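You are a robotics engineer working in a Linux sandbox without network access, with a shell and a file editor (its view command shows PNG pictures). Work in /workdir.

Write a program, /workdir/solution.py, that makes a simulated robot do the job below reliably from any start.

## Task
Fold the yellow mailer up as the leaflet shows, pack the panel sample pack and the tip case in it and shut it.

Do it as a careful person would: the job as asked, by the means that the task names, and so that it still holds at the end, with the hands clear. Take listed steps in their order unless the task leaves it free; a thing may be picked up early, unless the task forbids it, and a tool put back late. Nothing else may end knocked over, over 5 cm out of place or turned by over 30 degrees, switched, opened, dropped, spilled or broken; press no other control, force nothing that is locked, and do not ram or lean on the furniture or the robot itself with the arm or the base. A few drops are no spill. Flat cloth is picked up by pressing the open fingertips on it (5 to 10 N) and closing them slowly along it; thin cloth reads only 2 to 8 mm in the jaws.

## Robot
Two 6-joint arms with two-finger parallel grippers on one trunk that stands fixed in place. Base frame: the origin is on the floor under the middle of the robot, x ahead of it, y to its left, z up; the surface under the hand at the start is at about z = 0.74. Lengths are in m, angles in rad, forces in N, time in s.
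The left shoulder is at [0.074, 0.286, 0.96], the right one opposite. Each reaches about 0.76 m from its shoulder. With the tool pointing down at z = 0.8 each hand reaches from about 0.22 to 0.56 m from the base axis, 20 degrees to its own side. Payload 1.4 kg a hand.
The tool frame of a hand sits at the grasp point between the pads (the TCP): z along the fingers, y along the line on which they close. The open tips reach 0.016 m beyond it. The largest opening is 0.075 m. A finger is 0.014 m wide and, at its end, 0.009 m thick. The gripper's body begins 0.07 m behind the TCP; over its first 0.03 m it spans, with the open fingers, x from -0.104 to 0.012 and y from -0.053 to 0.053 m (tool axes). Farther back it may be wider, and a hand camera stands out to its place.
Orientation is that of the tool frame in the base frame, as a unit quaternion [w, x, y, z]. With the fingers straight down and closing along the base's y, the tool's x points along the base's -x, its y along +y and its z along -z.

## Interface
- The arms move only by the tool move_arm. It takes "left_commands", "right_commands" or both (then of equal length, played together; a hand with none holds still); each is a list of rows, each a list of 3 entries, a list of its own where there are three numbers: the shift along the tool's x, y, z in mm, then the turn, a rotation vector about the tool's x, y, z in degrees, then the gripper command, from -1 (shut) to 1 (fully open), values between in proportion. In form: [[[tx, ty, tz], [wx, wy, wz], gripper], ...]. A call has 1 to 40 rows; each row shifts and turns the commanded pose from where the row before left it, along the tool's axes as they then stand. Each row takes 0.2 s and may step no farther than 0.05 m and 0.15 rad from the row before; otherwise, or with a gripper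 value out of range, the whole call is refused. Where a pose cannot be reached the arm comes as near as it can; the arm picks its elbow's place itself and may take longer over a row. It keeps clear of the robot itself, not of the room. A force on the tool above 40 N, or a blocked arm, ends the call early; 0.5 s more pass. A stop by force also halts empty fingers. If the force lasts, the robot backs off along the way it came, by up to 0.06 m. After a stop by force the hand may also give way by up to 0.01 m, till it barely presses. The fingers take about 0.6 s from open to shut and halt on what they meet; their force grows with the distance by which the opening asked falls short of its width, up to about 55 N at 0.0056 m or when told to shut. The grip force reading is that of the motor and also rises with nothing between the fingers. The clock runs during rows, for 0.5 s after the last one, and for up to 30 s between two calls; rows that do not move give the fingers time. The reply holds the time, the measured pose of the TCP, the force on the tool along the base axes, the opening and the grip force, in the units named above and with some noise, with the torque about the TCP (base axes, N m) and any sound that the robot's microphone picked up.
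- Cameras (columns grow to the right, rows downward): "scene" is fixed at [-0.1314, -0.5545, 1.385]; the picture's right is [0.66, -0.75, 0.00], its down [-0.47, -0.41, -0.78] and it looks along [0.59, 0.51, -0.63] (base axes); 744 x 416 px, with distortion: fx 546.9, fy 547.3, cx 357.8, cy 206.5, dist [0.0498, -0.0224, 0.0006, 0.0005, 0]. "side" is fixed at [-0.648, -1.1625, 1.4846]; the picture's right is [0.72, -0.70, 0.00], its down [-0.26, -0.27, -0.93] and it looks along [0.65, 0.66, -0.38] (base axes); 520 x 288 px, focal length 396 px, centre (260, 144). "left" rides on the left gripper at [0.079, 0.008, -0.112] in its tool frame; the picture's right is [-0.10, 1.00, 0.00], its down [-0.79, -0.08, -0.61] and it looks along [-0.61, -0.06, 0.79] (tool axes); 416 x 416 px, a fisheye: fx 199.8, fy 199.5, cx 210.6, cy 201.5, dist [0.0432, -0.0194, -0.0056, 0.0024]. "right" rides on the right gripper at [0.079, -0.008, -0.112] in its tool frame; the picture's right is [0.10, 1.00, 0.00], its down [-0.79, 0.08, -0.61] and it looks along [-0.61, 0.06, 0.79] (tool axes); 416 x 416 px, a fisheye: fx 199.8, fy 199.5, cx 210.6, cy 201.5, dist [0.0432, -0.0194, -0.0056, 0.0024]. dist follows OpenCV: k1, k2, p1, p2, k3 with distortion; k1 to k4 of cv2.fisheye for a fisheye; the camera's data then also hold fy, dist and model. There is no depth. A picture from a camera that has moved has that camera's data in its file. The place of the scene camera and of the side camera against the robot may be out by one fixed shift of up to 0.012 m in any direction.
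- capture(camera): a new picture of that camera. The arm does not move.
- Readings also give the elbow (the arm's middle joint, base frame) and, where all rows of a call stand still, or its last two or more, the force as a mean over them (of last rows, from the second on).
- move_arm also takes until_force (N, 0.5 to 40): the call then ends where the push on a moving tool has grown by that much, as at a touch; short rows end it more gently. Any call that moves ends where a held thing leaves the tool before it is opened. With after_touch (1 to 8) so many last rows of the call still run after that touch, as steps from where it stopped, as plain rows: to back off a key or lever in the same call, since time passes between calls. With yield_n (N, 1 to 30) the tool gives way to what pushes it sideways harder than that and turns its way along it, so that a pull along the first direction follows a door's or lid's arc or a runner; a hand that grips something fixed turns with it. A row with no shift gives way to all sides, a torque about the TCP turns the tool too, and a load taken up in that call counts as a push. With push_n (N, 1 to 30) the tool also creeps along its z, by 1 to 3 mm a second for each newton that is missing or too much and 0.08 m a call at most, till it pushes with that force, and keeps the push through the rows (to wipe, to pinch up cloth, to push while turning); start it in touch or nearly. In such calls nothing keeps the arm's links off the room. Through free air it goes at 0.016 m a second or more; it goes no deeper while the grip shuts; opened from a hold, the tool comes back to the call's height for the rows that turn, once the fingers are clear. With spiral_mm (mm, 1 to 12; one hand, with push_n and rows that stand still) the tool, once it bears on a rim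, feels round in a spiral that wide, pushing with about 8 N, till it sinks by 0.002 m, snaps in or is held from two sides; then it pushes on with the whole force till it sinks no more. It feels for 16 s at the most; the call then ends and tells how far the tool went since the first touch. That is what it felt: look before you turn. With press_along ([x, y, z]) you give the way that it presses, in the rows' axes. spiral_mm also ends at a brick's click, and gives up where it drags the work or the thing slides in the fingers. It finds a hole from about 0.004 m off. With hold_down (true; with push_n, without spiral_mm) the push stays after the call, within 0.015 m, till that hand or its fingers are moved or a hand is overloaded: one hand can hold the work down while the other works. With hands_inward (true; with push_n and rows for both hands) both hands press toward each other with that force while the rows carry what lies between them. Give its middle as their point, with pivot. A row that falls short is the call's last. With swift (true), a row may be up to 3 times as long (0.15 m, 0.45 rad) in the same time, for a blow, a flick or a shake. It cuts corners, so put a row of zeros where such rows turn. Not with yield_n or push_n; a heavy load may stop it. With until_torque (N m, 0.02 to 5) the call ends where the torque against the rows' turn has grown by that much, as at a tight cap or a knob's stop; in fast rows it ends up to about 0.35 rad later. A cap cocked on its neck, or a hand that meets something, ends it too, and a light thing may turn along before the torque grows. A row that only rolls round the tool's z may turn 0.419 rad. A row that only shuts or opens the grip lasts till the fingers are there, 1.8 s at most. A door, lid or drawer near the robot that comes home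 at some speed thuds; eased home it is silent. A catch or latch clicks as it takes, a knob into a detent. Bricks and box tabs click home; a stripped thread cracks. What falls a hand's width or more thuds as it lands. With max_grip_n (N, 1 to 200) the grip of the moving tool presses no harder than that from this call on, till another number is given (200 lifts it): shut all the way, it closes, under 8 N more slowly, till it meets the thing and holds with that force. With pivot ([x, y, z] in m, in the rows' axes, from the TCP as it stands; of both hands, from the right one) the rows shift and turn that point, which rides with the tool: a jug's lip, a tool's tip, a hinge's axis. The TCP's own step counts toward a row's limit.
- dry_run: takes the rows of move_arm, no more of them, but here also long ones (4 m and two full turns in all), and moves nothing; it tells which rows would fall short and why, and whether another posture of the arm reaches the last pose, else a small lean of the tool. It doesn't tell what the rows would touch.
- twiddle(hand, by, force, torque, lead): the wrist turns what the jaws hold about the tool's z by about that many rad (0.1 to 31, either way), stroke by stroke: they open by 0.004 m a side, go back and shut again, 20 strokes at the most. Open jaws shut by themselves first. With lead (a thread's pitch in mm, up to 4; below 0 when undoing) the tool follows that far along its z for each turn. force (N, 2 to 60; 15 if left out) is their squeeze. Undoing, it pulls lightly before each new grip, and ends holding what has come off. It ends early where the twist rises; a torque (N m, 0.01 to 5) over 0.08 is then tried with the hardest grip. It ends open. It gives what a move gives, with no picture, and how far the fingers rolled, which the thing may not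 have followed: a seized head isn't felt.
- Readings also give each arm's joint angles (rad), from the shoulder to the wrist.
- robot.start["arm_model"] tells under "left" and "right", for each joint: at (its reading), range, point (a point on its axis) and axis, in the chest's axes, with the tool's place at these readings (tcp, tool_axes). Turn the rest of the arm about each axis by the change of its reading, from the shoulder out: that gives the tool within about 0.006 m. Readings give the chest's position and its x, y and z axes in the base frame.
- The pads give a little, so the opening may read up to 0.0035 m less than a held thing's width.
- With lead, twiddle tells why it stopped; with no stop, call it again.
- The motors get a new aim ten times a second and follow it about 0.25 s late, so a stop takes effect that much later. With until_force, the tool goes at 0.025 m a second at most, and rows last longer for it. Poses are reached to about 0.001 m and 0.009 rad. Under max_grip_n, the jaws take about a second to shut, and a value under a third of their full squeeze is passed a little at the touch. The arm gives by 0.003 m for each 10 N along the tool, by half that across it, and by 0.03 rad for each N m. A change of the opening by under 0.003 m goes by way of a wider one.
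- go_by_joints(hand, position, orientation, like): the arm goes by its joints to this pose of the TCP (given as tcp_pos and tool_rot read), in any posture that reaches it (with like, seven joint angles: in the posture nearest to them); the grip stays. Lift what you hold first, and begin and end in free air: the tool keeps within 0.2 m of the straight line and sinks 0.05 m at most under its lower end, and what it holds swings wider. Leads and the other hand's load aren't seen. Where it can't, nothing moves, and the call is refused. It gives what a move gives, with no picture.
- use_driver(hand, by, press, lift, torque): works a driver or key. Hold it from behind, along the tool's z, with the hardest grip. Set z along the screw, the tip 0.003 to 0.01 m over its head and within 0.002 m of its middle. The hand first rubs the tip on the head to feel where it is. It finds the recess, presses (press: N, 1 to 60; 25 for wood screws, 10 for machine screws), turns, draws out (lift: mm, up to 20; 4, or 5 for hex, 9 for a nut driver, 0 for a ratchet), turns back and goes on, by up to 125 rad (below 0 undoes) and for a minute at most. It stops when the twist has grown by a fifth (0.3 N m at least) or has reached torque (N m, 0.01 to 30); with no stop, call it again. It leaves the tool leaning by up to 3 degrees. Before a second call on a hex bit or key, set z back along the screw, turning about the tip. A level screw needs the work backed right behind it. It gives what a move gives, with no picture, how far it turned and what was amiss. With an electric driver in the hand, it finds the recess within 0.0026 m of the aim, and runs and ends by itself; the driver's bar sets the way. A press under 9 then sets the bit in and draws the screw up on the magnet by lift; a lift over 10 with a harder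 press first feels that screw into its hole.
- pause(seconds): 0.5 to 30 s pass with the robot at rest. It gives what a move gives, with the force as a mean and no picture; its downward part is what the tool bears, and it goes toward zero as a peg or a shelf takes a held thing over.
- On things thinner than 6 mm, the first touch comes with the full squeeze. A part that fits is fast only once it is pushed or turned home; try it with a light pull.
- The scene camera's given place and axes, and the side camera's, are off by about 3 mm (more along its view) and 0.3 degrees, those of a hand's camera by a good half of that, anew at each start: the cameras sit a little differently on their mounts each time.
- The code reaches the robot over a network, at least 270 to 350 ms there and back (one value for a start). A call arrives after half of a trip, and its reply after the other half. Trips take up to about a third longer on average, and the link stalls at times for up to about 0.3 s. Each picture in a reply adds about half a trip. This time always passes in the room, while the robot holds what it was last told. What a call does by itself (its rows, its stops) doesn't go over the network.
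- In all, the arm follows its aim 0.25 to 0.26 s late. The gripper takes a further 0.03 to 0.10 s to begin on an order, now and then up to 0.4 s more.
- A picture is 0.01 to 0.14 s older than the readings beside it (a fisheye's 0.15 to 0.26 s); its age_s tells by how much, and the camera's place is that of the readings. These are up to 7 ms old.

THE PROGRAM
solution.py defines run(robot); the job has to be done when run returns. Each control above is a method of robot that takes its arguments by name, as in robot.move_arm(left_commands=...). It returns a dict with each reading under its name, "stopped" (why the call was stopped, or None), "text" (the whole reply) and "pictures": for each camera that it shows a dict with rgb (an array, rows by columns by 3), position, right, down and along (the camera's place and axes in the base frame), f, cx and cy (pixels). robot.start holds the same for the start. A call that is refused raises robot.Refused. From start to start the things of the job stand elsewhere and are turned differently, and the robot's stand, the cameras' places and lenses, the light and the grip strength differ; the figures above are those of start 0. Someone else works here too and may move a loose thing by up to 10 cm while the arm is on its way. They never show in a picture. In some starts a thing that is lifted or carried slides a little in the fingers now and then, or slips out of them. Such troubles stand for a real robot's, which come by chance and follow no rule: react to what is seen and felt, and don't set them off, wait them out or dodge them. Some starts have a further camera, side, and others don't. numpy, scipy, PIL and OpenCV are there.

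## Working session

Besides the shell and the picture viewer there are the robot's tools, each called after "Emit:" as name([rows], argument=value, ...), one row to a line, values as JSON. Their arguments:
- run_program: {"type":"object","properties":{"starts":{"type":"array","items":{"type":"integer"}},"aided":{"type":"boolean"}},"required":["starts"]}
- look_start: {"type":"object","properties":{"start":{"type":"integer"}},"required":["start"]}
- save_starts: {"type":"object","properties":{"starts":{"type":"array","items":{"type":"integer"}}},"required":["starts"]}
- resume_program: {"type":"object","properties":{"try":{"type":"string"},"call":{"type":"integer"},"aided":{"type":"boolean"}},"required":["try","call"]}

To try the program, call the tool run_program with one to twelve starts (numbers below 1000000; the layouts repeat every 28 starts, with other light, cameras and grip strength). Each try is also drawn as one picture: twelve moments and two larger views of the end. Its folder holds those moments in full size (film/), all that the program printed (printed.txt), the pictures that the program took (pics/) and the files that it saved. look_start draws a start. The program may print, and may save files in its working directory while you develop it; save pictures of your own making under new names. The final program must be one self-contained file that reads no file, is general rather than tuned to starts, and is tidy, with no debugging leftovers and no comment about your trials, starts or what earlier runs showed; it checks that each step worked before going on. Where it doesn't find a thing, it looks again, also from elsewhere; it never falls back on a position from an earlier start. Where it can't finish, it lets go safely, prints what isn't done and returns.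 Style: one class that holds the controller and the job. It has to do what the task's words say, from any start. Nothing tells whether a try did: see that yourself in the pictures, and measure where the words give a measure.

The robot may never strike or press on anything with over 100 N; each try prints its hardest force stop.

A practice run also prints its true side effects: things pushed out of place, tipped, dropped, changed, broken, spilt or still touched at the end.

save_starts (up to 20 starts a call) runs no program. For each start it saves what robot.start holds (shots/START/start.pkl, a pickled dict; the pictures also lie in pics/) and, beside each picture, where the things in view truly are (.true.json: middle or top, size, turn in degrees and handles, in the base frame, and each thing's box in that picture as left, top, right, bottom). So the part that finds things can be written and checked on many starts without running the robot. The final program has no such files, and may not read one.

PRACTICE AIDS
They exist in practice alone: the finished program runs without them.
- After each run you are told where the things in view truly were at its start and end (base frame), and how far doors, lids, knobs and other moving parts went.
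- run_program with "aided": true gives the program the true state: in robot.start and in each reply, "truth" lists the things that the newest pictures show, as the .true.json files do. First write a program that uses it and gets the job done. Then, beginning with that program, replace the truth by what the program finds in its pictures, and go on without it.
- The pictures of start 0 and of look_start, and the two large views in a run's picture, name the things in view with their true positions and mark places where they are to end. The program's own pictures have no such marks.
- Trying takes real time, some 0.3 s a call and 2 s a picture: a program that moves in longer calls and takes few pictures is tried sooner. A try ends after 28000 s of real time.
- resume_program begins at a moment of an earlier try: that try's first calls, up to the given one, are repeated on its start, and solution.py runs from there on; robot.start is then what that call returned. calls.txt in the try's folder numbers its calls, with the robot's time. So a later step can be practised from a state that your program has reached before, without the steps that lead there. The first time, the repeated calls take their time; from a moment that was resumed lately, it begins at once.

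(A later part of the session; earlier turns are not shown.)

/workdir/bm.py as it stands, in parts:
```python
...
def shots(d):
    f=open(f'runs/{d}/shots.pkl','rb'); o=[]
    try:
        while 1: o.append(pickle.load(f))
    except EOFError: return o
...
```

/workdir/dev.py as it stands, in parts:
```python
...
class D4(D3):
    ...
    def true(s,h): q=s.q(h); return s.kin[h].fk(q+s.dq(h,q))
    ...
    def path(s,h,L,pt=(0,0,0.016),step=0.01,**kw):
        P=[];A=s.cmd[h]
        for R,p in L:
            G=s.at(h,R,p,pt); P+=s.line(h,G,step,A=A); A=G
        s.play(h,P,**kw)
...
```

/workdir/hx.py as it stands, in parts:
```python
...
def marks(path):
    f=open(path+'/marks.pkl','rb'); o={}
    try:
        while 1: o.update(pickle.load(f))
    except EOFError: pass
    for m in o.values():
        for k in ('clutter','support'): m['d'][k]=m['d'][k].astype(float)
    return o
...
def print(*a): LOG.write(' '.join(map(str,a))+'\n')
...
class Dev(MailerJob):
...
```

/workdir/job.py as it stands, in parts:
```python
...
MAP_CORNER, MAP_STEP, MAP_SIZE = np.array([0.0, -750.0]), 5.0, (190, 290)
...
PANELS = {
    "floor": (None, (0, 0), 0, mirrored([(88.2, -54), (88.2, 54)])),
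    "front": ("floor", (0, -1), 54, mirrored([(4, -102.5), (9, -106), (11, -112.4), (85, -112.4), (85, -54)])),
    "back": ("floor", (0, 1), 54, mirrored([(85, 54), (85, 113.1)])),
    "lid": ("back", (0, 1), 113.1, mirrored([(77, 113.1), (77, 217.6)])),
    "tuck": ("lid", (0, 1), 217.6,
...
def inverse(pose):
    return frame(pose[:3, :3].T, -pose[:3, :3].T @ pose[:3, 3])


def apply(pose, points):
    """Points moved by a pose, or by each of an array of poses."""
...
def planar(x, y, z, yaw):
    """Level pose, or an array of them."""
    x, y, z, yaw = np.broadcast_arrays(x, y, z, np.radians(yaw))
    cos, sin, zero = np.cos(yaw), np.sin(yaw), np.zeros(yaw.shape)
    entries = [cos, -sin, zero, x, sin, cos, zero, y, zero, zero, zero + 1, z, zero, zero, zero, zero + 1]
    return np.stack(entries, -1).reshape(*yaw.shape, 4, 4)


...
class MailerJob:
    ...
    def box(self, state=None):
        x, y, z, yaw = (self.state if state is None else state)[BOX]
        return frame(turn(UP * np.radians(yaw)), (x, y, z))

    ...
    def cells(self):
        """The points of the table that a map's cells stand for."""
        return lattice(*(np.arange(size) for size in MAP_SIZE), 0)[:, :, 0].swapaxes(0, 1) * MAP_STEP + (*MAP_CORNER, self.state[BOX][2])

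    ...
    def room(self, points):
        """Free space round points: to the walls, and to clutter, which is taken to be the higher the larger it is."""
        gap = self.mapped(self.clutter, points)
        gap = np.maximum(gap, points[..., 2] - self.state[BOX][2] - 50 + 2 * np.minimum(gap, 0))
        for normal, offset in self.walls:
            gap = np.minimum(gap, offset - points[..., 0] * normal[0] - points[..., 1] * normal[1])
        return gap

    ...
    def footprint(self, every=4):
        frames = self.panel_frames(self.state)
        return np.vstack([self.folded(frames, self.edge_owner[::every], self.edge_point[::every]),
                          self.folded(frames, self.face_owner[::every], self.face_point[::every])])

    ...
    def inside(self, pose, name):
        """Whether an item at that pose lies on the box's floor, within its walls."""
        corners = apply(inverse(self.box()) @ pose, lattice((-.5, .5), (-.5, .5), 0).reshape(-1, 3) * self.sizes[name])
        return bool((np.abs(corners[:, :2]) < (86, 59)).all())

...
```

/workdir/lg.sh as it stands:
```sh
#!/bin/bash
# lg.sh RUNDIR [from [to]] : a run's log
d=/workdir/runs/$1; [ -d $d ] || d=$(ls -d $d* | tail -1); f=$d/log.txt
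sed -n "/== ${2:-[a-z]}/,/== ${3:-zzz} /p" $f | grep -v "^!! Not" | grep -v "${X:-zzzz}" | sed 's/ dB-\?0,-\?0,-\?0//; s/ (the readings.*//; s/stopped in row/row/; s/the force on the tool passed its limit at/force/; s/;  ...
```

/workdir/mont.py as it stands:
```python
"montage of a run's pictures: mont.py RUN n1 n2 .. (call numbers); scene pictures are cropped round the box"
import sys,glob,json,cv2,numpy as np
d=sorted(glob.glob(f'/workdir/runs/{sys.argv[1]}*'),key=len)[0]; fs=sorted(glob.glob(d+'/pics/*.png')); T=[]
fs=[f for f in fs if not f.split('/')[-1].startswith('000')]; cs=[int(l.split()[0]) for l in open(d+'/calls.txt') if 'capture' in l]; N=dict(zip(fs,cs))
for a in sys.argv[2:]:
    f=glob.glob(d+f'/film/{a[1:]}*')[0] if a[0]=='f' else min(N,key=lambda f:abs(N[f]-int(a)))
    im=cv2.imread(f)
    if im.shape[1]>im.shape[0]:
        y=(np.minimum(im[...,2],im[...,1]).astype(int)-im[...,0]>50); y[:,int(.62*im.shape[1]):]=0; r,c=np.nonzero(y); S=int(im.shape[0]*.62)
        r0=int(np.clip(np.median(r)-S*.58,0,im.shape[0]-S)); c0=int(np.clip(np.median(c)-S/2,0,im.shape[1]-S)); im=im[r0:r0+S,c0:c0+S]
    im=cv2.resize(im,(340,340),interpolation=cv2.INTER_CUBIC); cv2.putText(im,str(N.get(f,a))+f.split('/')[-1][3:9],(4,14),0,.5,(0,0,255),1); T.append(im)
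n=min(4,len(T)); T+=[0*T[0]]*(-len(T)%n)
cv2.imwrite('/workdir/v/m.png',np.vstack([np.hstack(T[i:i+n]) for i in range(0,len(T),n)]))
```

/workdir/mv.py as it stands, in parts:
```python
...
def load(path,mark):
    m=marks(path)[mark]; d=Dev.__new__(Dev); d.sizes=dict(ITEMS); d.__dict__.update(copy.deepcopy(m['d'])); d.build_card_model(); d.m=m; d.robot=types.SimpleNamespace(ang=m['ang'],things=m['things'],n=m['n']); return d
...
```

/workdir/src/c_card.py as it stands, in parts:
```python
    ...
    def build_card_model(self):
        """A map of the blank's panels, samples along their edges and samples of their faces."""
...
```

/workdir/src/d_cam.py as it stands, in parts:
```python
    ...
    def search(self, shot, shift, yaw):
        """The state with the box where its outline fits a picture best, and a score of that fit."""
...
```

```bash
cd /workdir; ./lg.sh 090_start1 fbw ffw | grep -v "see#"; ./lg.sh 090_start1 psp | grep -v "see#"; ./lg.sh 090_start15 | tail -12
```

```text
== fbw call 98 t 203 w 305
nudged w0.0 g44 #104 104,70,3 ln-22,0 F5,0,5 dB-34,-1,2 
stage sample pack 42 [ 350. -435.] #107 
!! the hand does not get down to the sample pack.
== fbw2 call 115 t 246 w 356
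stage tip case 43 [ 350. -435.] #122 
picked w25.1 g27 #129 -174,126,8 ln10,11 F1,-1,-1 
down w25.1 g27 #136 231,270,9 ln-13,-8 F0,0,2 
astride w2.8 g8 #146 -62,-51,18 ln0,-1 F-3,-1,2 dB1,3,-1 F=89
front w2.5 g27 #150 -62,-52,22 ln0,-1 F-3,2,0 dB1,3,-1 tilt3 B=3 F=85
placed w2.5 g27 #154 -59,-55,24 ln0,-1 F-1,0,1 dB3,-3,0 tilt4 
placed w2.5 g26 #156 -59,-55,24 ln0,-1 F2,-2,1 dB2,-3,0 tilt5 
room book 7 [ 328.  -80.  741. -104.] #156 dB2,-3,0 tilt5 
astride w3.4 g3 #165 50,-50,19 ln0,0 F-2,1,0 dB-0,2,-0 tilt4 
front w2.7 g25 #169 49,-50,20 ln0,0 F0,0,0 dB-1,3,-0 tilt5 
!! the left arm has no room.
== fbw3 call 176 t 387 w 528
astride w3.5 g3 #181 -63,-53,18 ln0,0 F-1,0,1 dB-2,0,-0 tilt2 
front w2.5 g28 #185 -62,-54,19 ln0,0 F-2,0,0 dB-2,-2,-0 tilt2 F=88
placed w2.5 g28 #189 -60,-55,22 ln0,-1 F2,-1,2 dB3,-1,0 tilt4 F=85
placed w2.5 g29 #191 -60,-55,21 ln0,-1 F4,-1,2 dB3,-0,1 tilt3 
room book 10 [ 328.  -76.  741. -102.] #191 dB3,-0,1 tilt3 
astride w3.3 g3 #200 47,-51,20 ln0,0 F0,-1,1 dB-3,1,-0 tilt3 
front w2.5 g30 #204 47,-51,20 ln0,0 F-3,3,0 dB-3,1,-0 tilt3 
  STOP#206 row 12 (left hand): the arm was blocked
!! row 12 (left hand): the arm was blocked.
== fbw4 call 213 t 472 w 656
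astride w3.7 g2 #218 -61,-54,18 ln0,0 F0,1,0 dB-0,-1,-0 tilt5 
front w2.8 g24 #222 -62,-54,19 ln0,0 F3,-1,1 dB-0,-1,-0 tilt5 
placed w2.8 g24 #226 -58,-55,20 ln0,-1 F0,1,0 dB5,0,0 tilt6 F=83
placed w2.8 g24 #228 -58,-55,20 ln0,-1 F1,0,2 dB5,-0,1 tilt6 
room book 7 [ 328.  -73.  741. -103.] #228 dB5,-0,1 tilt6 
astride w2.4 g58 #237 51,-50,18 ln0,0 F-1,0,1 dB0,2,-0 tilt4 F=86
front w2.2 g58 #241 51,-51,18 ln0,-1 F-3,2,0 dB0,3,1 tilt4 
  STOP#243 row 9 (left hand): the arm was blocked
!! row 9 (left hand): the arm was blocked.
== fbw5 call 250 t 554 w 781
astride w3.8 g4 #257 -63,-53,19 ln0,0 F-6,1,-1 dB-1,0,-0 tilt2 
front w2.7 g28 #261 -63,-52,23 ln0,0 F3,-1,1 dB-3,1,-0 tilt4 
placed w2.8 g29 #265 -58,-55,21 ln0,0 F-2,1,1 dB4,-1,0 tilt4 
placed w2.8 g29 #267 -58,-55,21 ln0,0 F-1,1,2 dB3,-0,0 tilt4 
room book 5 [ 323.  -85.  741. -101.] #267 dB3,-0,0 tilt4 
astride w3.1 g3 #276 49,-52,20 ln0,-1 F0,-1,0 dB-1,1,-0 tilt3 
front w2.7 g28 #280 48,-53,21 ln0,-1 F-3,3,0 dB-1,0,-0 tilt4 
pinned w0.0 g43 #291 -58,96,1 ln-41,18 F-6,-1,18 dB2,-2,0 tilt4 
swing106 w2.6 g28 #292 54,73,124 ln-1,14 F4,-8,-2 dB2,59,1 tilt96 B=93 lid=3 F=9
  SHORT#294 left  True row 4 (row 4: the arm can't take that pose from this posture; short by 0.008 m and 0.0 rad)
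left w2.5 g28 #296 54,73,121 ln-1,14 F-1,1,6 dB2,59,1 tilt96 B=96 lid=1
swing128 w2.5 g29 #298 53,119,106 ln-1,12 F2,-5,4 dB1,82,1 tilt122 B=122 F=-20
swing134 w2.5 g28 #299 53,132,97 ln0,12 F3,-6,3 dB1,90,0 tilt130 B=130 F=-28
swing140 w2.5 g28 #300 52,140,90 ln0,11 F5,-6,4 dB1,95,0 tilt136 B=135 F=-34
swing144 w2.5 g28 #301 52,144,86 ln0,11 F3,-6,8 dB1,96,0 tilt139 B=137 F=-37
swing148 w2.5 g28 #303 52,149,83 ln0,11 F1,-1,13 dB1,99,0 tilt143 lid=4 o+=-3 F=-42
swing92 w2.3 g28 #306 47,48,125 ln0,-33 F-2,2,0 dB-5,64,0 tilt77 B=75 lid=1 F=-20
swing55 w2.6 g28 #308 46,-7,88 ln0,-25 F0,1,2 dB-6,35,0 tilt44 B=46 o+=1 F=20
swing30 w2.6 g29 #309 49,-44,74 ln0,-10 F3,-3,2 dB-2,2,-1 tilt33 B=55 lid=-2 F=46
swing6 w2.6 g29 #310 49,-59,31 ln0,0 F0,-2,3 dB-3,-7,-1 tilt9 B=58 F=81
placed w2.6 g29 #311 49,-53,31 ln0,0 F0,-2,3 dB-3,-2,-0 tilt9 
placed w2.6 g28 #314 48,-52,30 ln0,1 F0,-1,3 dB-3,-2,-0 tilt9 
room front 21 [347. -93. 741. -83.] #314 dB-3,-2,-0 tilt9 
 end #319 dB-3,-2,0 B=63 F=61
== ffw call 319 t 719 w 1054
== psp call 543 t 1209 w 1668
stage sample pack 43 [ 365. -345.] #544 dB-1,-3,0 
!! the hand does not get down to the sample pack.
== psp2 call 552 t 1237 w 1696
!! no place to push at is in reach.
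== psp3 call 558 t 1260 w 1716
!! no place to push at is in reach.
== psp4 call 561 t 1269 w 1725
  SHORT#563 right True row 14 (row 14: the arm would meet the robot's body; short by 0.007 m and 0.035 rad)
  SHORT#564 right True row 1 (row 1: the arm would meet the robot's body; short by 0.005 m and 0.017 rad)
  SHORT#565 right True row 1 (row 1: the arm would meet the robot's body; short by 0.025 m and 0.105 rad)
  SHORT#566 right True row 1 (row 1: the arm would meet the robot's body; short by 0.024 m and 0.105 rad)
!! the sample pack is not where it was.
== psp5 call 572 t 1294 w 1743
wall w8.5 g58 #581 86,-8,35 ln0,-33 F0,2,2 dB-1,-3,-1 lid=10 t+=92 i+=88
placed w8.5 g58 #585 87,-7,35 ln0,-33 F0,-2,6 dB-1,-4,0 
room pack 20 [ 423. -177.  741. -108.] #585 dB-1,-4,0 
!! the sample pack has moved.
  SHORT#597 right True row 5 (row 5: joint 4 at its end; short by 0.014 m and 0.0 rad)
== end call 598 t 1348 w 1796 rss 237
== fm call 0 t 0 w 2
!! the mailer has moved.
== fm2 call 48 t 111 w 279
!! the mailer has moved.
== fm3 call 91 t 206 w 485
!! the mailer has moved.
== fm4 call 134 t 302 w 692
!! the mailer has moved.
== fm5 call 177 t 403 w 901
!! the mailer has moved.
== end call 220 t 502 w 1103 rss 218
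```

```bash
cd /workdir; cat src/d_cam.py | grep -v '^\s*$' | sed -n '1,400p' | awk '/def (search|fit|match|make_shot|snap|box_may_have_moved|loose_creases|outline)\(/{p=1} /def /&&!/def (search|fit|match|make_shot|snap|box_may_have_moved|loose_creases|outline)\(/&&/^    def /{p=0} p'
```

```text
    def snap(self, side):
        return self.make_shot(side, self.robot.capture(camera=HAND[side])["pictures"][HAND[side]])
    def make_shot(self, side, picture):
        """A hand camera's picture with all that is needed to measure in it."""
        joints = self.joints(side)
        axes = Rotation.from_matrix(np.c_[picture["right"], picture["down"], picture["along"]]).as_matrix()
        self.mounts[side].append(inverse(self.forward(side, joints)) @ frame(axes, np.array(picture["position"]) * 1000))
        rgb = picture["rgb"].astype("f4")
        shot = {"side": side, "joints": joints, "torques": self.weight_torques(side, joints), "rgb": rgb,
                "lens": picture, "mount": self.mount(side), "error": np.zeros(6)}
        shot["hidden"] = self.robot_mask(shot)
        chroma = np.minimum(rgb[..., 0], rgb[..., 1]) - rgb[..., 2]
        shot["card"] = (chroma > .3 * rgb.max(2) + 6) & (rgb[..., 0] > rgb[..., 1])
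        plain = ~ndimage.binary_fill_holes((rgb.min(2) < .45 * rgb.max(2)) | (rgb.max(2) < 45) & ~shot["hidden"] | shot["card"])
        shot["evidence"] = np.where(shot["hidden"], 0, np.where(shot["card"], 1, -1 * plain)).astype("f4")
        shot["yellow"] = cv2.GaussianBlur(chroma, (0, 0), .6) / (np.median(chroma[shot["card"]]) if shot["card"].any() else 100)
        return shot
    def search(self, shot, shift, yaw):
        """The state with the box where its outline fits a picture best, and a score of that fit."""
        points, signs = self.silhouette(shot, self.state)
        evidence = cv2.GaussianBlur(shot["evidence"], (0, 0), 1.5)
        view, state = inverse(self.camera(shot)), self.state.copy()
        shifts, yaws = (size * np.arange(-(reach // size), reach // size + 1) for reach, size in ((shift, 24), (yaw, 10)))
        score = lambda places: self.lookup(evidence, self.project(shot, apply(view @ planar(*places.T), points))) @ signs
        state[BOX], best = self.refine(score, state[BOX] + lattice(shifts, shifts, 0, yaws).reshape(-1, 4), np.array([24.0, 24, 0, 10]))
        return state, best / len(points)
    @staticmethod
    def fit(self, shot, start=None):
        """Update the state from the card's edges in a picture. Gives the share of edges found."""
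        for index, spread in zip(range(SHOT.start, SHOT.stop), SHOT_SPREAD):
            self.loosen(index, spread, 0)
        prior = np.linalg.inv(self.cov)
        state, information, found = (self.state if start is None else start).copy(), prior, 0.0
        state[SHOT] = 0
        twists = self.twists(shot, state)
        for widest in (20, 14, 10, 7, 5, 3, 3):
            owners, flat, pixels, normals = self.seen_edges(shot, state, state[SHOT])
            if len(owners) < 12:
                return 0.0
            jacobian = self.slopes(shot, state, twists, owners, flat, normals)
            reach = np.clip(2 + 3 * np.sqrt(((jacobian @ self.cov) * jacobian).sum(1)), 3, widest)
            offsets, drop = self.edge_strength(shot, pixels, normals, widest)
            weighted = np.minimum(drop, .3 + .3 * drop) * np.maximum(1 - .6 * (offsets / reach[:, None]) ** 2, 0)
            weighted[np.abs(offsets) > reach[:, None]] = 0
            best = np.clip(weighted.argmax(1), 2, len(offsets) - 3)[:, None] + np.arange(-2, 3)
            near = np.maximum(np.take_along_axis(drop, best, 1), 0) ** 3 + 1e-9
            miss, strong = (near * offsets[best]).sum(1) / near.sum(1), weighted.max(1) > .1
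            change = np.zeros(len(state))
            for _ in range(5):
                weights = strong / (1 + ((miss - jacobian @ change) / np.maximum(.7, reach / 4)) ** 2) / 1.5 ** 2
                information = prior + (jacobian.T * weights) @ jacobian
                change = np.linalg.solve(information, jacobian.T @ (weights * miss) + prior @ (self.state - state))
            state += change
            found = np.mean(strong & (np.abs(miss - jacobian @ change) < 1.2))
        if found > .5:
            cov = np.linalg.inv(information)
            self.state, self.cov, shot["error"] = state, (cov + cov.T) / 2, state[SHOT].copy()
        return found
    def outline(self, shot, state):
        """The pixels that the card would cover."""
        points = self.folded(self.panel_frames(state), self.edge_owner, self.edge_point)
        pixels = np.int32(4 * self.project(shot, apply(self.view(shot, state), points)))
        mask = np.zeros(shot["card"].shape, "u1")
        for index in range(len(PANELS)):
            cv2.fillPoly(mask, [pixels[(self.edge_owner == index) & ~self.edge_slot]], 1, shift=2)
        return mask > 0
    def match(self, shot, touched=()):
        """Update the state from a picture, also where the box has moved or touched creases stand otherwise than expected.
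        Gives the share of the card's outline that stays unexplained.
        """
        prior, results = (self.state, self.cov), []
        def attempt(place, shift, yaw, angles):
            self.state, self.cov = prior[0].copy(), prior[1].copy()
            self.state[BOX] = place
            self.box_may_have_moved(min(shift, 8), min(yaw, 4))
            for name, angle in angles.items():
                self.expect(name, angle, 6)
            start, information = self.state.copy(), np.linalg.inv(self.cov)
            found = self.fit(shot)
            change = self.state - start
            change[SHOT] = 0
            surprise = change @ information @ change
            handicap = shift / 5 + np.abs(start - prior[0])[FOLD:].sum() / 5 + surprise / 2 + 60 * (found <= .5)
            results.append((self.agreement(shot, self.state) - handicap, self.misfit(shot), surprise < 12 and found > .55, self.state, self.cov))
        held = any(grip[0] not in ITEMS for grip in self.holding.values())
        for shift, yaw in ((0, 0), (24, 10), (130, 40))[:3 - held]:
            self.state = prior[0]
            place = self.search(shot, shift, yaw)[0][BOX] if shift else prior[0][BOX]
            attempt(place, shift, yaw, {})
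            angles = {}
            for name in touched:
                angle = self.scan(shot, name, prior[0][FOLD + INDEX[name]])
                if angle is not None:
                    self.state = self.state.copy()
                    angles[name] = self.state[FOLD + INDEX[name]] = angle
            if angles:
                attempt(place, shift, yaw, angles)
            for names in ([part + end for part in ("outer", "top", "inner")] for end in "+-"):
                if names[2] in touched and prior[0][FOLD + INDEX[names[2]]] > 30 and min(result[1] for result in results) > .02:
                    for roll in ((50, 52, 62), (30, 54, 64), (12, 55, 66), (90, 75, 105)):
                        attempt(place, shift, yaw, dict(zip(names, roll)))
            _, wrong, sound, self.state, self.cov = max(results, key=lambda result: result[0])
            if wrong < (.02 if sound else .04 * (shift > 0)):
                break
        self.why = [(round(r[0]), round(float(r[1]), 3)) for r in results]
        return wrong
    def loose_creases(self):
        """The creases that no finished side wall holds."""
        held = [name + END[side] for side in self.locked for name in ("front ear", "back ear", "outer", "top", "inner")]
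        return [name for name in list(PANELS)[1:] if name not in held + ["front", "back"] * len(self.locked)]
```

```bash
cd /workdir; python3 mont.py 090_start1 107 110 154 156 204 207 549 552; cp v/m.png v/m1.png; python3 mont.py 090_start15 2 6 10 14 20 30 44 47; cp v/m.png v/m2.png; python3 -c "
import cv2,numpy as np
cv2.imwrite('v/m.png',np.vstack([cv2.imread('v/m1.png'),cv2.imread('v/m2.png')]))"
```

```text
(no output)
```

View /workdir/v/m.png

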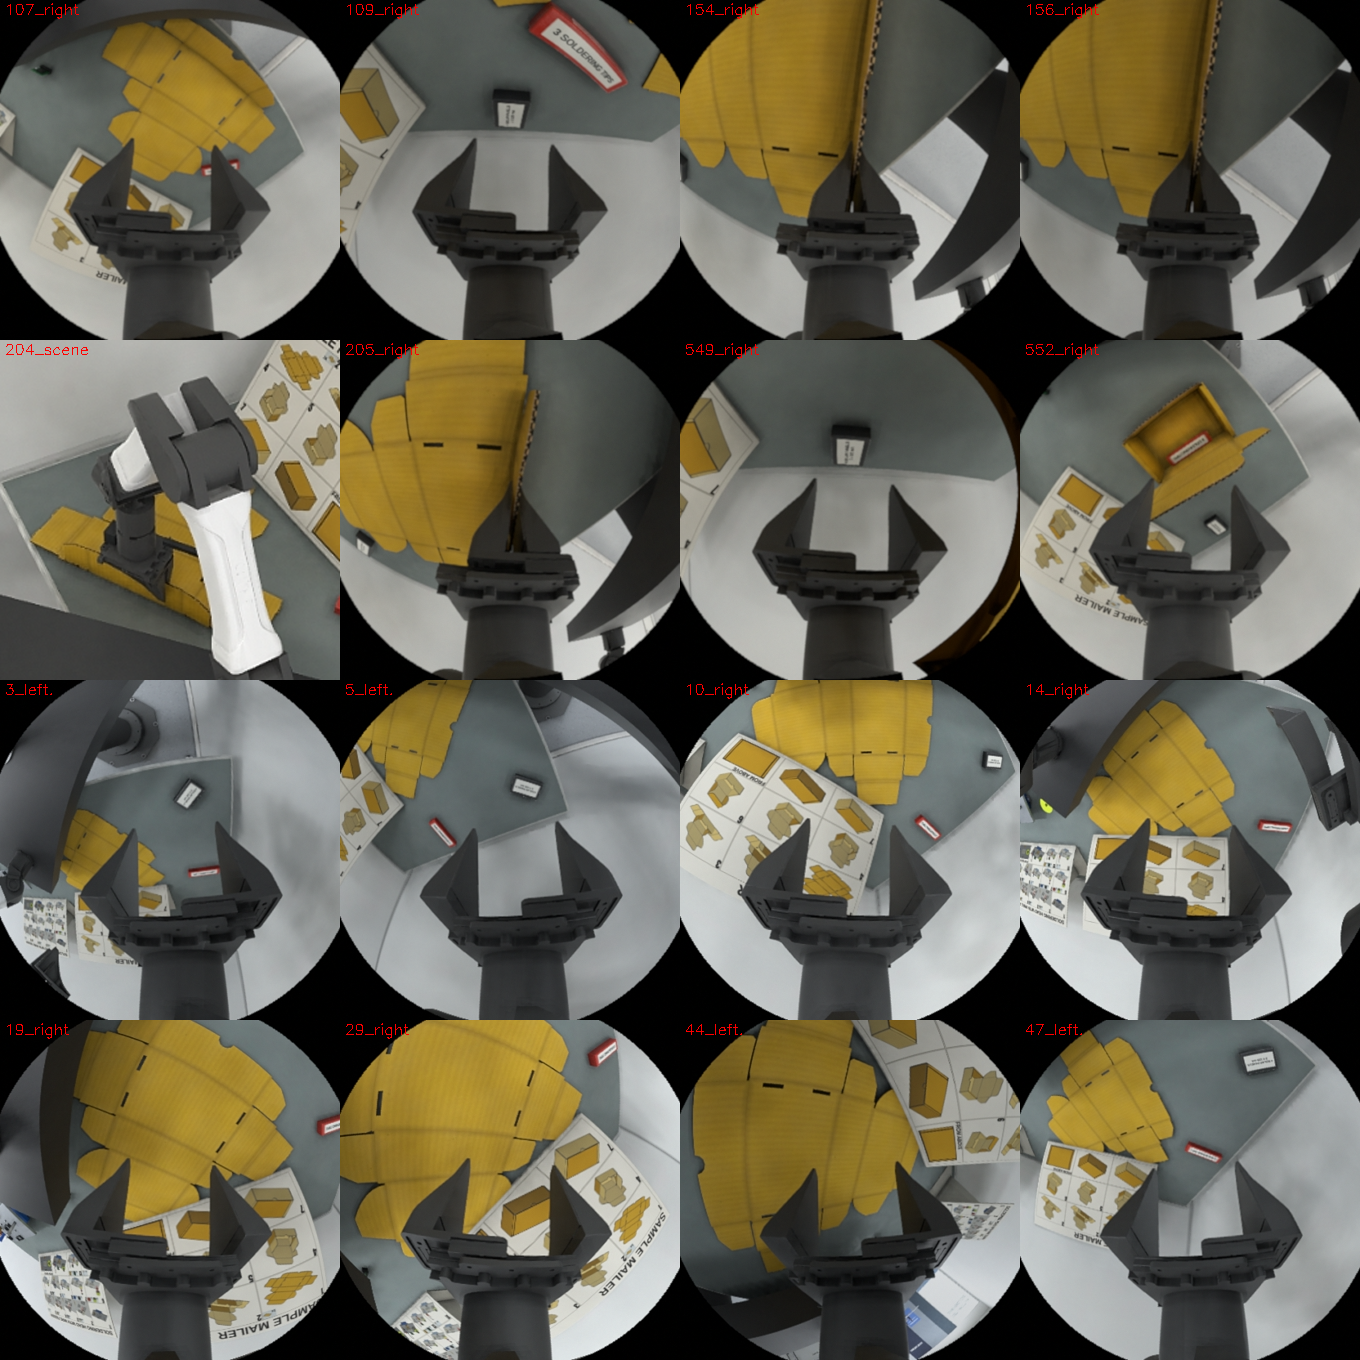

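```bash
cd /workdir; cat > q.py <<'E'
import sys; from bm import shots
import numpy as np
for r in sys.argv[1:]:
    last=None; o=[]
    for s in shots(r):
        t=s['things'].get('yellow mailer')
        if not t: continue
        v=np.r_[np.array(t['centre'])*1000,t['yaw'],t['tilt']]
        if last is None or np.abs(v-last).max()>=6: o.append('#%d t%d %s'%(s['n'],s['reading']['t'],','.join('%.0f'%x for x in v))); last=v
    print(r,' | '.join(o[:24]))
E
python3 q.py 090_start15 090_start3 090_start4; ls runs | grep "start15\b\|start43\b"; grep -l . shots/15/pics/*.true.json 2>/dev/null | head -1
```

```text
090_start15 #3 t4 278,-243,743,175,1 | #12 t19 284,-241,743,174,1 | #17 t37 298,-244,743,173,1 | #21 t49 311,-241,743,172,1 | #25 t56 320,-236,743,171,2 | #29 t63 331,-235,743,170,1 | #32 t73 342,-245,743,172,1 | #34 t77 345,-251,743,173,1 | #38 t86 352,-260,744,175,1 | #44 t99 360,-269,744,178,2 | #47 t106 366,-268,744,178,2 | #59 t129 365,-262,744,178,2 | #67 t152 359,-259,745,178,2 | #78 t175 365,-254,746,177,3 | #84 t188 371,-252,747,176,3 | #88 t195 377,-251,747,176,4 | #90 t202 383,-250,747,175,4 | #93 t209 389,-249,746,174,4 | #97 t215 396,-247,746,173,4 | #100 t221 402,-246,746,172,4 | #104 t228 409,-245,746,172,3 | #106 t238 419,-244,746,171,4 | #110 t249 429,-243,747,169,4 | #118 t263 435,-240,746,169,4
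090_start3 #3 t4 360,-335,742,-141,1 | #85 t184 357,-329,742,-141,1 | #100 t216 327,-278,745,-107,3 | #121 t260 308,-294,745,-99,3 | #137 t295 337,-336,743,-95,1 | #153 t327 301,-271,747,-103,6 | #167 t363 327,-315,742,-99,1 | #182 t393 319,-302,747,-99,4 | #203 t437 308,-291,746,-99,4
090_start4 #3 t5 410,-2,744,-107,1 | #161 t334 345,-25,744,-74,1 | #177 t361 346,-15,749,-73,5 | #179 t365 342,-9,749,-72,5 | #181 t369 336,-1,748,-71,4 | #223 t458 329,-4,753,-72,10 | #226 t466 333,-3,764,-72,22 | #238 t485 329,-6,752,-72,9 | #243 t495 340,-1,757,-71,15 | #275 t557 341,-1,770,-71,29 | #278 t581 337,-2,761,-71,19 | #284 t594 333,-3,752,-71,9 | #330 t722 333,4,753,-73,10
084_start15
090_start15
shots/15/pics/000_left.true.json
```

```bash
cd /workdir; ./lg.sh 090_start3 fbw | grep -v "see#" | head -30; ./lg.sh 090_start4 rfw | grep -v "see#" | head -70
```

```text
== fbw call 85 t 184 w 280
astride w3.0 g2 #90 53,-55,19 ln0,0 F1,-2,1 dB1,-1,0 tilt2 F=87 B=2
front w2.3 g58 #94 51,-54,21 ln0,0 F3,-2,1 dB1,-1,0 tilt3 
placed w2.4 g59 #100 52,-54,21 ln-1,0 F3,0,1 dB2,1,-1 tilt3 
!! the mailer has caught on something.
== fbw2 call 106 t 231 w 371
astride w3.4 g1 #112 -60,-57,18 ln0,1 F2,-3,2 dB2,-3,-1 tilt2 
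front w2.5 g59 #116 -60,-56,20 ln0,1 F-2,0,0 dB3,-3,-1 tilt3 
placed w4.0 g59 #121 -60,-55,21 ln-2,0 F2,-1,1 dB5,-2,-1 tilt3 fe-=-10
!! the mailer has caught on something.
== fbw3 call 127 t 274 w 434
nudged w0.0 g45 #134 -83,145,0 ln7,10 F-1,-8,4 dB29,29,3 F=51 B=-0 fe-=-8 w-=-2
astride w3.0 g2 #143 -61,-57,17 ln0,1 F0,-4,0 dB-0,-4,-0 tilt3 F=87 B=3 fe-=-4 w-=1
front w2.5 g59 #147 -62,-57,19 ln0,1 F0,-5,2 dB-0,-4,-0 tilt4 
placed w4.8 g59 #153 -59,-54,20 ln-3,2 F6,-2,1 dB5,-2,-1 tilt6 B=5 fe-=-14
!! the mailer has caught on something.
== fbw4 call 159 t 343 w 533
nudged w0.0 g45 #164 -86,144,0 ln8,10 F-3,-8,5 dB26,25,3 F=51 B=-0 fe-=-8 w-=-2
astride w3.6 g2 #173 -51,-57,18 ln0,1 F0,0,1 dB1,-3,-0 tilt3 F=87 B=3 w-=1
front w2.4 g59 #177 -51,-57,19 ln0,1 F0,-3,1 dB1,-3,-0 tilt4 
placed w3.3 g58 #182 -52,-56,18 ln-2,1 F4,2,-1 dB5,-4,-2 tilt4 
!! the mailer has caught on something.
== fbw5 call 188 t 408 w 619
astride w2.7 g59 #194 -60,-58,19 ln0,1 F-3,0,0 dB2,-4,-0 tilt2 fe-=-4
front w2.3 g59 #198 -60,-57,22 ln0,1 F1,-4,1 dB1,-4,-0 tilt3 
placed w5.2 g59 #203 -58,-54,22 ln-2,0 F2,0,3 dB4,-0,-1 tilt4 fe-=-16
!! the mailer has caught on something.
== end call 210 t 462 w 698 rss 240
== rfw call 47 t 100 w 202
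shut w57.1 g9 #57 38,-113,-6 ln-1,-2 F0,-3,24 
roll w53.8 g9 #60 35,-105,26 ln0,28 F-1,1,18 F=31 B=3
lifted w73.3 g0 #63 36,-71,75 ln0,28 F-1,-1,-2 F=12 B=-0
== rfw2 call 64 t 154 w 253
shut w55.2 g4 #74 37,-115,-5 ln-1,-3 F1,-1,18 
roll w53.3 g8 #77 34,-105,24 ln1,28 F-1,1,20 F=45 B=3
lifted w73.5 g0 #80 33,-73,75 ln1,28 F-5,4,-1 F=21 B=-0
== rfw3 call 81 t 181 w 300
shut w50.1 g4 #89 37,-112,-5 ln-1,-3 F1,-3,15 F=23
roll w50.1 g3 #92 35,-103,23 ln0,27 F-1,1,19 F=53 B=3
lifted w70.1 g0 #95 34,-71,74 ln1,28 F1,0,-2 F=26 B=-0
== rfw4 call 96 t 205 w 334
shut w51.7 g7 #106 37,-109,-5 ln-1,-3 F0,-1,15 
roll w46.3 g7 #109 34,-100,23 ln1,28 F-2,3,20 F=60 B=3
lifted w66.6 g0 #112 32,-71,75 ln1,28 F1,-2,0 F=31 B=-0
== rfw5 call 113 t 234 w 373
shut w49.4 g7 #123 35,-106,-5 ln-1,-3 F2,-1,16 
roll w41.7 g5 #126 33,-94,19 ln0,27 F-1,3,20 F=69 B=3
lifted w61.1 g0 #129 32,-69,75 ln1,28 F-6,4,-1 F=37 B=-0
== fbw call 130 t 261 w 409
stage sample pack 38 [ 590. -315.] #130 
picked w45.1 g29 #136 -194,-116,4 ln18,-20 F-6,1,-1 
down w45.0 g29 #141 241,275,12 ln14,-24 F1,2,7 
  STOP#151 row 15 (left hand): the held thing left the tool
astride w3.4 g3 #151 -51,-54,23 ln1,0 F-1,-4,2 F=89
front w2.4 g26 #155 -51,-55,20 ln0,0 F1,1,4 
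placed w2.6 g59 #161 -50,-54,22 ln0,-1 F1,0,2 
astride w10.7 g3 #170 61,-53,18 ln0,0 F4,-1,1 dB-1,0,0 tilt4 F=81 B=3
front w2.2 g59 #174 60,-55,17 ln0,0 F-2,-1,0 dB-1,-1,0 tilt4 F=85
placed w2.2 g59 #177 59,-53,19 ln0,0 F-8,-2,0 dB-1,1,-1 tilt5 
placed w2.2 g60 #179 58,-52,20 ln0,-1 F4,3,0 dB-3,5,-2 tilt5 
placed w2.2 g58 #181 59,-53,18 ln0,-1 F6,1,0 dB-2,2,-1 tilt4 
room book 4 [327.  -8. 744. -70.] #181 dB-2,2,-1 tilt4 
astride w3.5 g1 #190 -49,-55,18 ln0,1 F-4,-3,2 dB-0,-2,-0 tilt4 
front w2.3 g59 #194 -49,-55,19 ln0,1 F-3,-2,0 dB-0,-2,-0 tilt4 
pinned w0.0 g41 #205 58,99,1 ln41,17 F5,1,17 dB-2,-1,-0 tilt4 
  SHORT#206 left  True row 9 (row 9: the arm would meet the other arm; short by 0.007 m and 0.0 rad)
swing106 w2.3 g59 #207 -51,78,124 ln0,15 F-6,-9,-4 dB-1,63,-0 tilt99 fe+=-3 F=6 B=90 lid=9
left w2.3 g58 #210 -52,79,115 ln0,15 F-1,0,7 dB-1,64,-0 tilt100 fe+=-6 B=99 lid=2
swing128 w2.3 g59 #212 -51,122,97 ln0,13 F0,0,4 dB-1,86,-0 tilt126 F=-23 B=124
swing134 w2.3 g59 #213 -50,132,92 ln0,13 F7,4,3 dB1,93,1 tilt131 F=-28 B=129
swing140 w2.3 g59 #214 -49,142,85 ln0,12 F-7,-8,1 dB2,100,1 tilt137 F=-35 B=135
swing144 w2.3 g59 #215 -48,151,79 ln0,11 F-8,-8,2 dB3,105,1 tilt144 F=-43 be-=-2 B=137 lid=7
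swing92 w2.3 g59 #218 -52,50,125 ln0,-31 F4,-1,-2 dB-2,55,-0 tilt87 F=-28 B=83 lid=2 tuck=2
swing55 w2.3 g60 #220 -52,-5,100 ln0,-24 F-2,-2,6 dB-1,26,-0 tilt57 F=8 o+=2 B=57 lid=-0
swing30 w2.3 g59 #221 -50,-42,72 ln0,-10 F1,-1,4 dB-1,4,-0 tilt35 F=44 B=35
swing6 w2.3 g60 #222 -52,-57,29 ln0,1 F-1,-2,4 dB-1,-6,-0 tilt10 F=80 B=12
placed w2.3 g60 #223 -51,-52,29 ln0,1 F-1,-2,4 dB0,-2,-2 tilt10 
 end #223 dB0,-2,-2 tilt10 
== fbw2 call 223 t 458 w 738
astride w3.3 g2 #233 63,-54,19 ln0,0 F-6,-5,3 dB-2,-2,-0 tilt9 fe+=-4 B=10
front w2.5 g59 #237 64,-54,18 ln0,0 F2,0,0 dB-2,-1,-0 tilt9 
placed w2.5 g59 #240 64,-52,21 ln0,0 F4,-2,2 dB-1,0,-0 tilt11 
room book 4 [326.  -9. 744. -70.] #240 dB-1,0,-0 tilt11 
astride w3.6 g1 #249 -51,-56,16 ln0,0 F5,0,1 dB0,-4,0 tilt4 F=86 B=4
front w2.5 g59 #253 -50,-55,20 ln0,0 F-2,-2,-1 dB1,-3,0 tilt10 F=80 B=10
pinned w0.0 g41 #264 58,100,1 ln41,17 F5,1,19 dB1,2,0 tilt10 
  SHORT#265 left  True row 7 (row 7: the arm would meet the other arm; short by 0.008 m and 0.0 rad)
  SHORT#266 left  True row 1 (row 1: the arm would meet the other arm; short by 0.017 m and 0.035 rad)
!! the left arm fell short.
  SHORT#267 left  True row 3 (row 3: the arm would meet the other arm; short by 0.003 m and 0.0 rad)
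  SHORT#268 left  True row 1 (row 1: the arm would meet the other arm; short by 0.009 m and 0.0 rad)
  SHORT#269 left  True row 1 (row 1: the arm would meet the other arm; short by 0.015 m and 0.017 rad)
  SHORT#271 right True row 5 (row 5: joint 4 at its end; short by 0.007 m and 0.0 rad)
  SHORT#272 right True row 1 (row 1: joint 4 at its end; short by 0.023 m and 0.035 rad)
== fbw3 call 275 t 558 w 899
upright front w0.0 g42 #281 -35,-57,25 ln-27,-7 F-3,-2,2 dB3,2,2 tilt5 F=34 B=6
!! the left hand missed the upright front.
== fbw4 call 287 t 603 w 947
```

```bash
cd /workdir; cat > q.py <<'E'
import json,glob,numpy as np
from job import *
P=np.vstack([np.array(v[3]) for v in PANELS.values()])
for k in range(28):
    T={}
    for f in glob.glob(f'shots/{k}/pics/*.true.json'):
        j=json.load(open(f)); j=j if isinstance(j,list) else j.get('things',j)
        for t in j: T[t['name']]=t
    if 'leaflet' not in T or 'yellow mailer' not in T: print(k,'-'); continue
    l,m=T['leaflet'],T['yellow mailer']
    if k==0: print(l)
    c=np.array(l['centre'])*1000; R=planar(*c,l['yaw']); q=apply(inverse(R)@planar(m['centre'][0]*1000,m['centre'][1]*1000,740,m['yaw']),np.c_[P,0*P[:,0]])
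    s=np.array(l['size'])*1000; inside=np.abs(q[:,0])<s[0]/2
    print(k,c.round(),round(l['yaw']),s.round(),l.get('tilt'),'blank ymax',q[inside,1].max().round() if inside.any() else None,'z',round(m['centre'][2]*1000,1))
E
python3 q.py; python3 mont.py 090_start4 10 223 226 f11 >/dev/null; cp v/m.png v/m1.png;  python3 mont.py 090_start3 10 100 153 203 >/dev/null;  python3 -c "
import cv2,numpy as np
cv2.imwrite('v/m.png',np.vstack([cv2.imread('v/m1.png'),cv2.imread('v/m.png')]))"
```

```text
0 -
1 -
2 -
3 -
4 -
5 -
6 -
7 -
8 -
9 -
10 -
11 -
12 -
13 -
14 -
15 [ 448. -468.  873.] -133 [420. 193. 265.] 0 blank ymax -60.0 z 743.0
16 -
17 -
18 -
19 -
20 -
21 [ 542. -466.  873.] -140 [420. 193. 265.] 0 blank ymax -170.0 z 741.0
22 -
23 -
24 -
25 -
26 -
27 -
```

View /workdir/v/m.png

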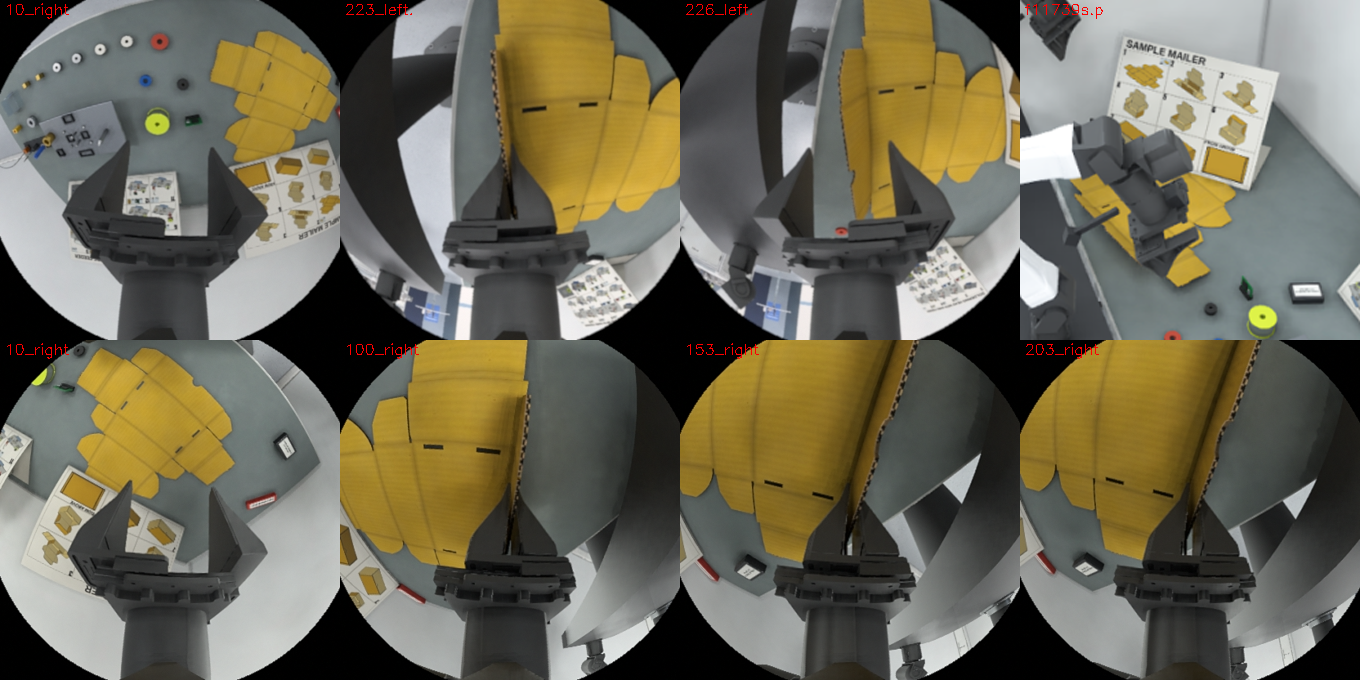

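```bash
cd /workdir; cat > q.py <<'E'
import glob,pickle,re,sys,os
from hx import *
L=pickle.load(open('leaf.pkl','rb')) if os.path.exists('leaf.pkl') else {}
if not L:
  for d in sorted(glob.glob('runs/0[6-9]*_start*'))[::-1]:
    k=int(re.search(r'start(\d+)',d)[1])%28
    if k in L or not os.path.exists(d+'/marks.pkl'): continue
    try: M=marks(d)
    except Exception: continue
    for m in M.values():
        if 'leaflet' in m['things']: L[k]=m['things']['leaflet']
  pickle.dump(L,open('leaf.pkl','wb'))
print({k:(np.round(np.array(v['centre'][:2])*1000).tolist(),v['yaw']) for k,v in sorted(L.items())})
T=[]
for r,names in (('090_start3',['fbw','fbw2','fbw4']),('090_start4',['fbw','fbw2']),('090_start1',['fbw','fbw4']),('090_start21',['fbw','fbw3']),('090_start26',['fbw','flbe']),('090_start22',['flfe'])):
    M=marks('runs/'+r); k=int(r[9:])
    for n in names:
        d=Dev.__new__(Dev); d.__dict__.update(M[n]['d']); d.build_card_model(); t=M[n]['things']
        im=np.full((*d.clutter.shape,3),90,'u1'); im[d.support>0]=200; im[d.clutter<0]=(90,90,220); im[(d.room(d.cells())<0)&(d.clutter>0)]=(50,50,50)
        im=cv2.resize(im,None,fx=2,fy=2,interpolation=0); px=lambda p:np.int32((p[...,:2]-MAP_CORNER)/2.5)
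        for p in px(apply(d.box(),d.footprint(1))): cv2.circle(im,tuple(map(int,p)),1,(0,200,255),-1)
        for nm,v in {**t,**({'leaflet':L[k]} if k in L else {})}.items():
            if 'yellow' in nm or 'size' not in v or 'centre' not in v: continue
            c=apply(planar(*(np.array(v['centre'])*1000),v['yaw']),np.array([(-1,-1,0),(1,-1,0),(1,1,0),(-1,1,0)])*np.array(v['size'])*500); cv2.polylines(im,[px(c)],True,(255,0,0),1)
        im=np.ascontiguousarray(im[40:460,:340][::-1]); cv2.putText(im,r[9:]+n,(4,14),0,.5,(0,255,0),1); T.append(im)
cv2.imwrite('v/a.png',np.vstack([np.hstack(T[i:i+4]) for i in range(0,12,4)]))
E
python3 q.py
```

```text
{0: ([626.0, -363.0], -129.0), 1: ([628.0, -319.0], -134.0), 2: ([655.0, -426.0], -139.0), 3: ([667.0, -276.0], -93.0), 4: ([563.0, 233.0], -46.0), 5: ([671.0, -409.0], -135.0), 8: ([559.0, -447.0], -130.0), 9: ([704.0, -259.0], -145.0), 11: ([651.0, -361.0], -130.0), 12: ([629.0, -339.0], -130.0), 13: ([651.0, -423.0], -130.0), 15: ([576.0, -497.0], -135.0), 16: ([488.0, -499.0], -129.0), 17: ([671.0, -462.0], -130.0), 18: ([579.0, -413.0], -143.0), 19: ([769.0, 47.0], -89.0), 20: ([507.0, -574.0], -138.0), 21: ([542.0, -466.0], -140.0), 22: ([522.0, -513.0], -141.0), 23: ([624.0, -355.0], -142.0), 24: ([300.0, -851.0], -135.0), 26: ([585.0, -427.0], -135.0), 27: ([587.0, -388.0], -130.0)}
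```

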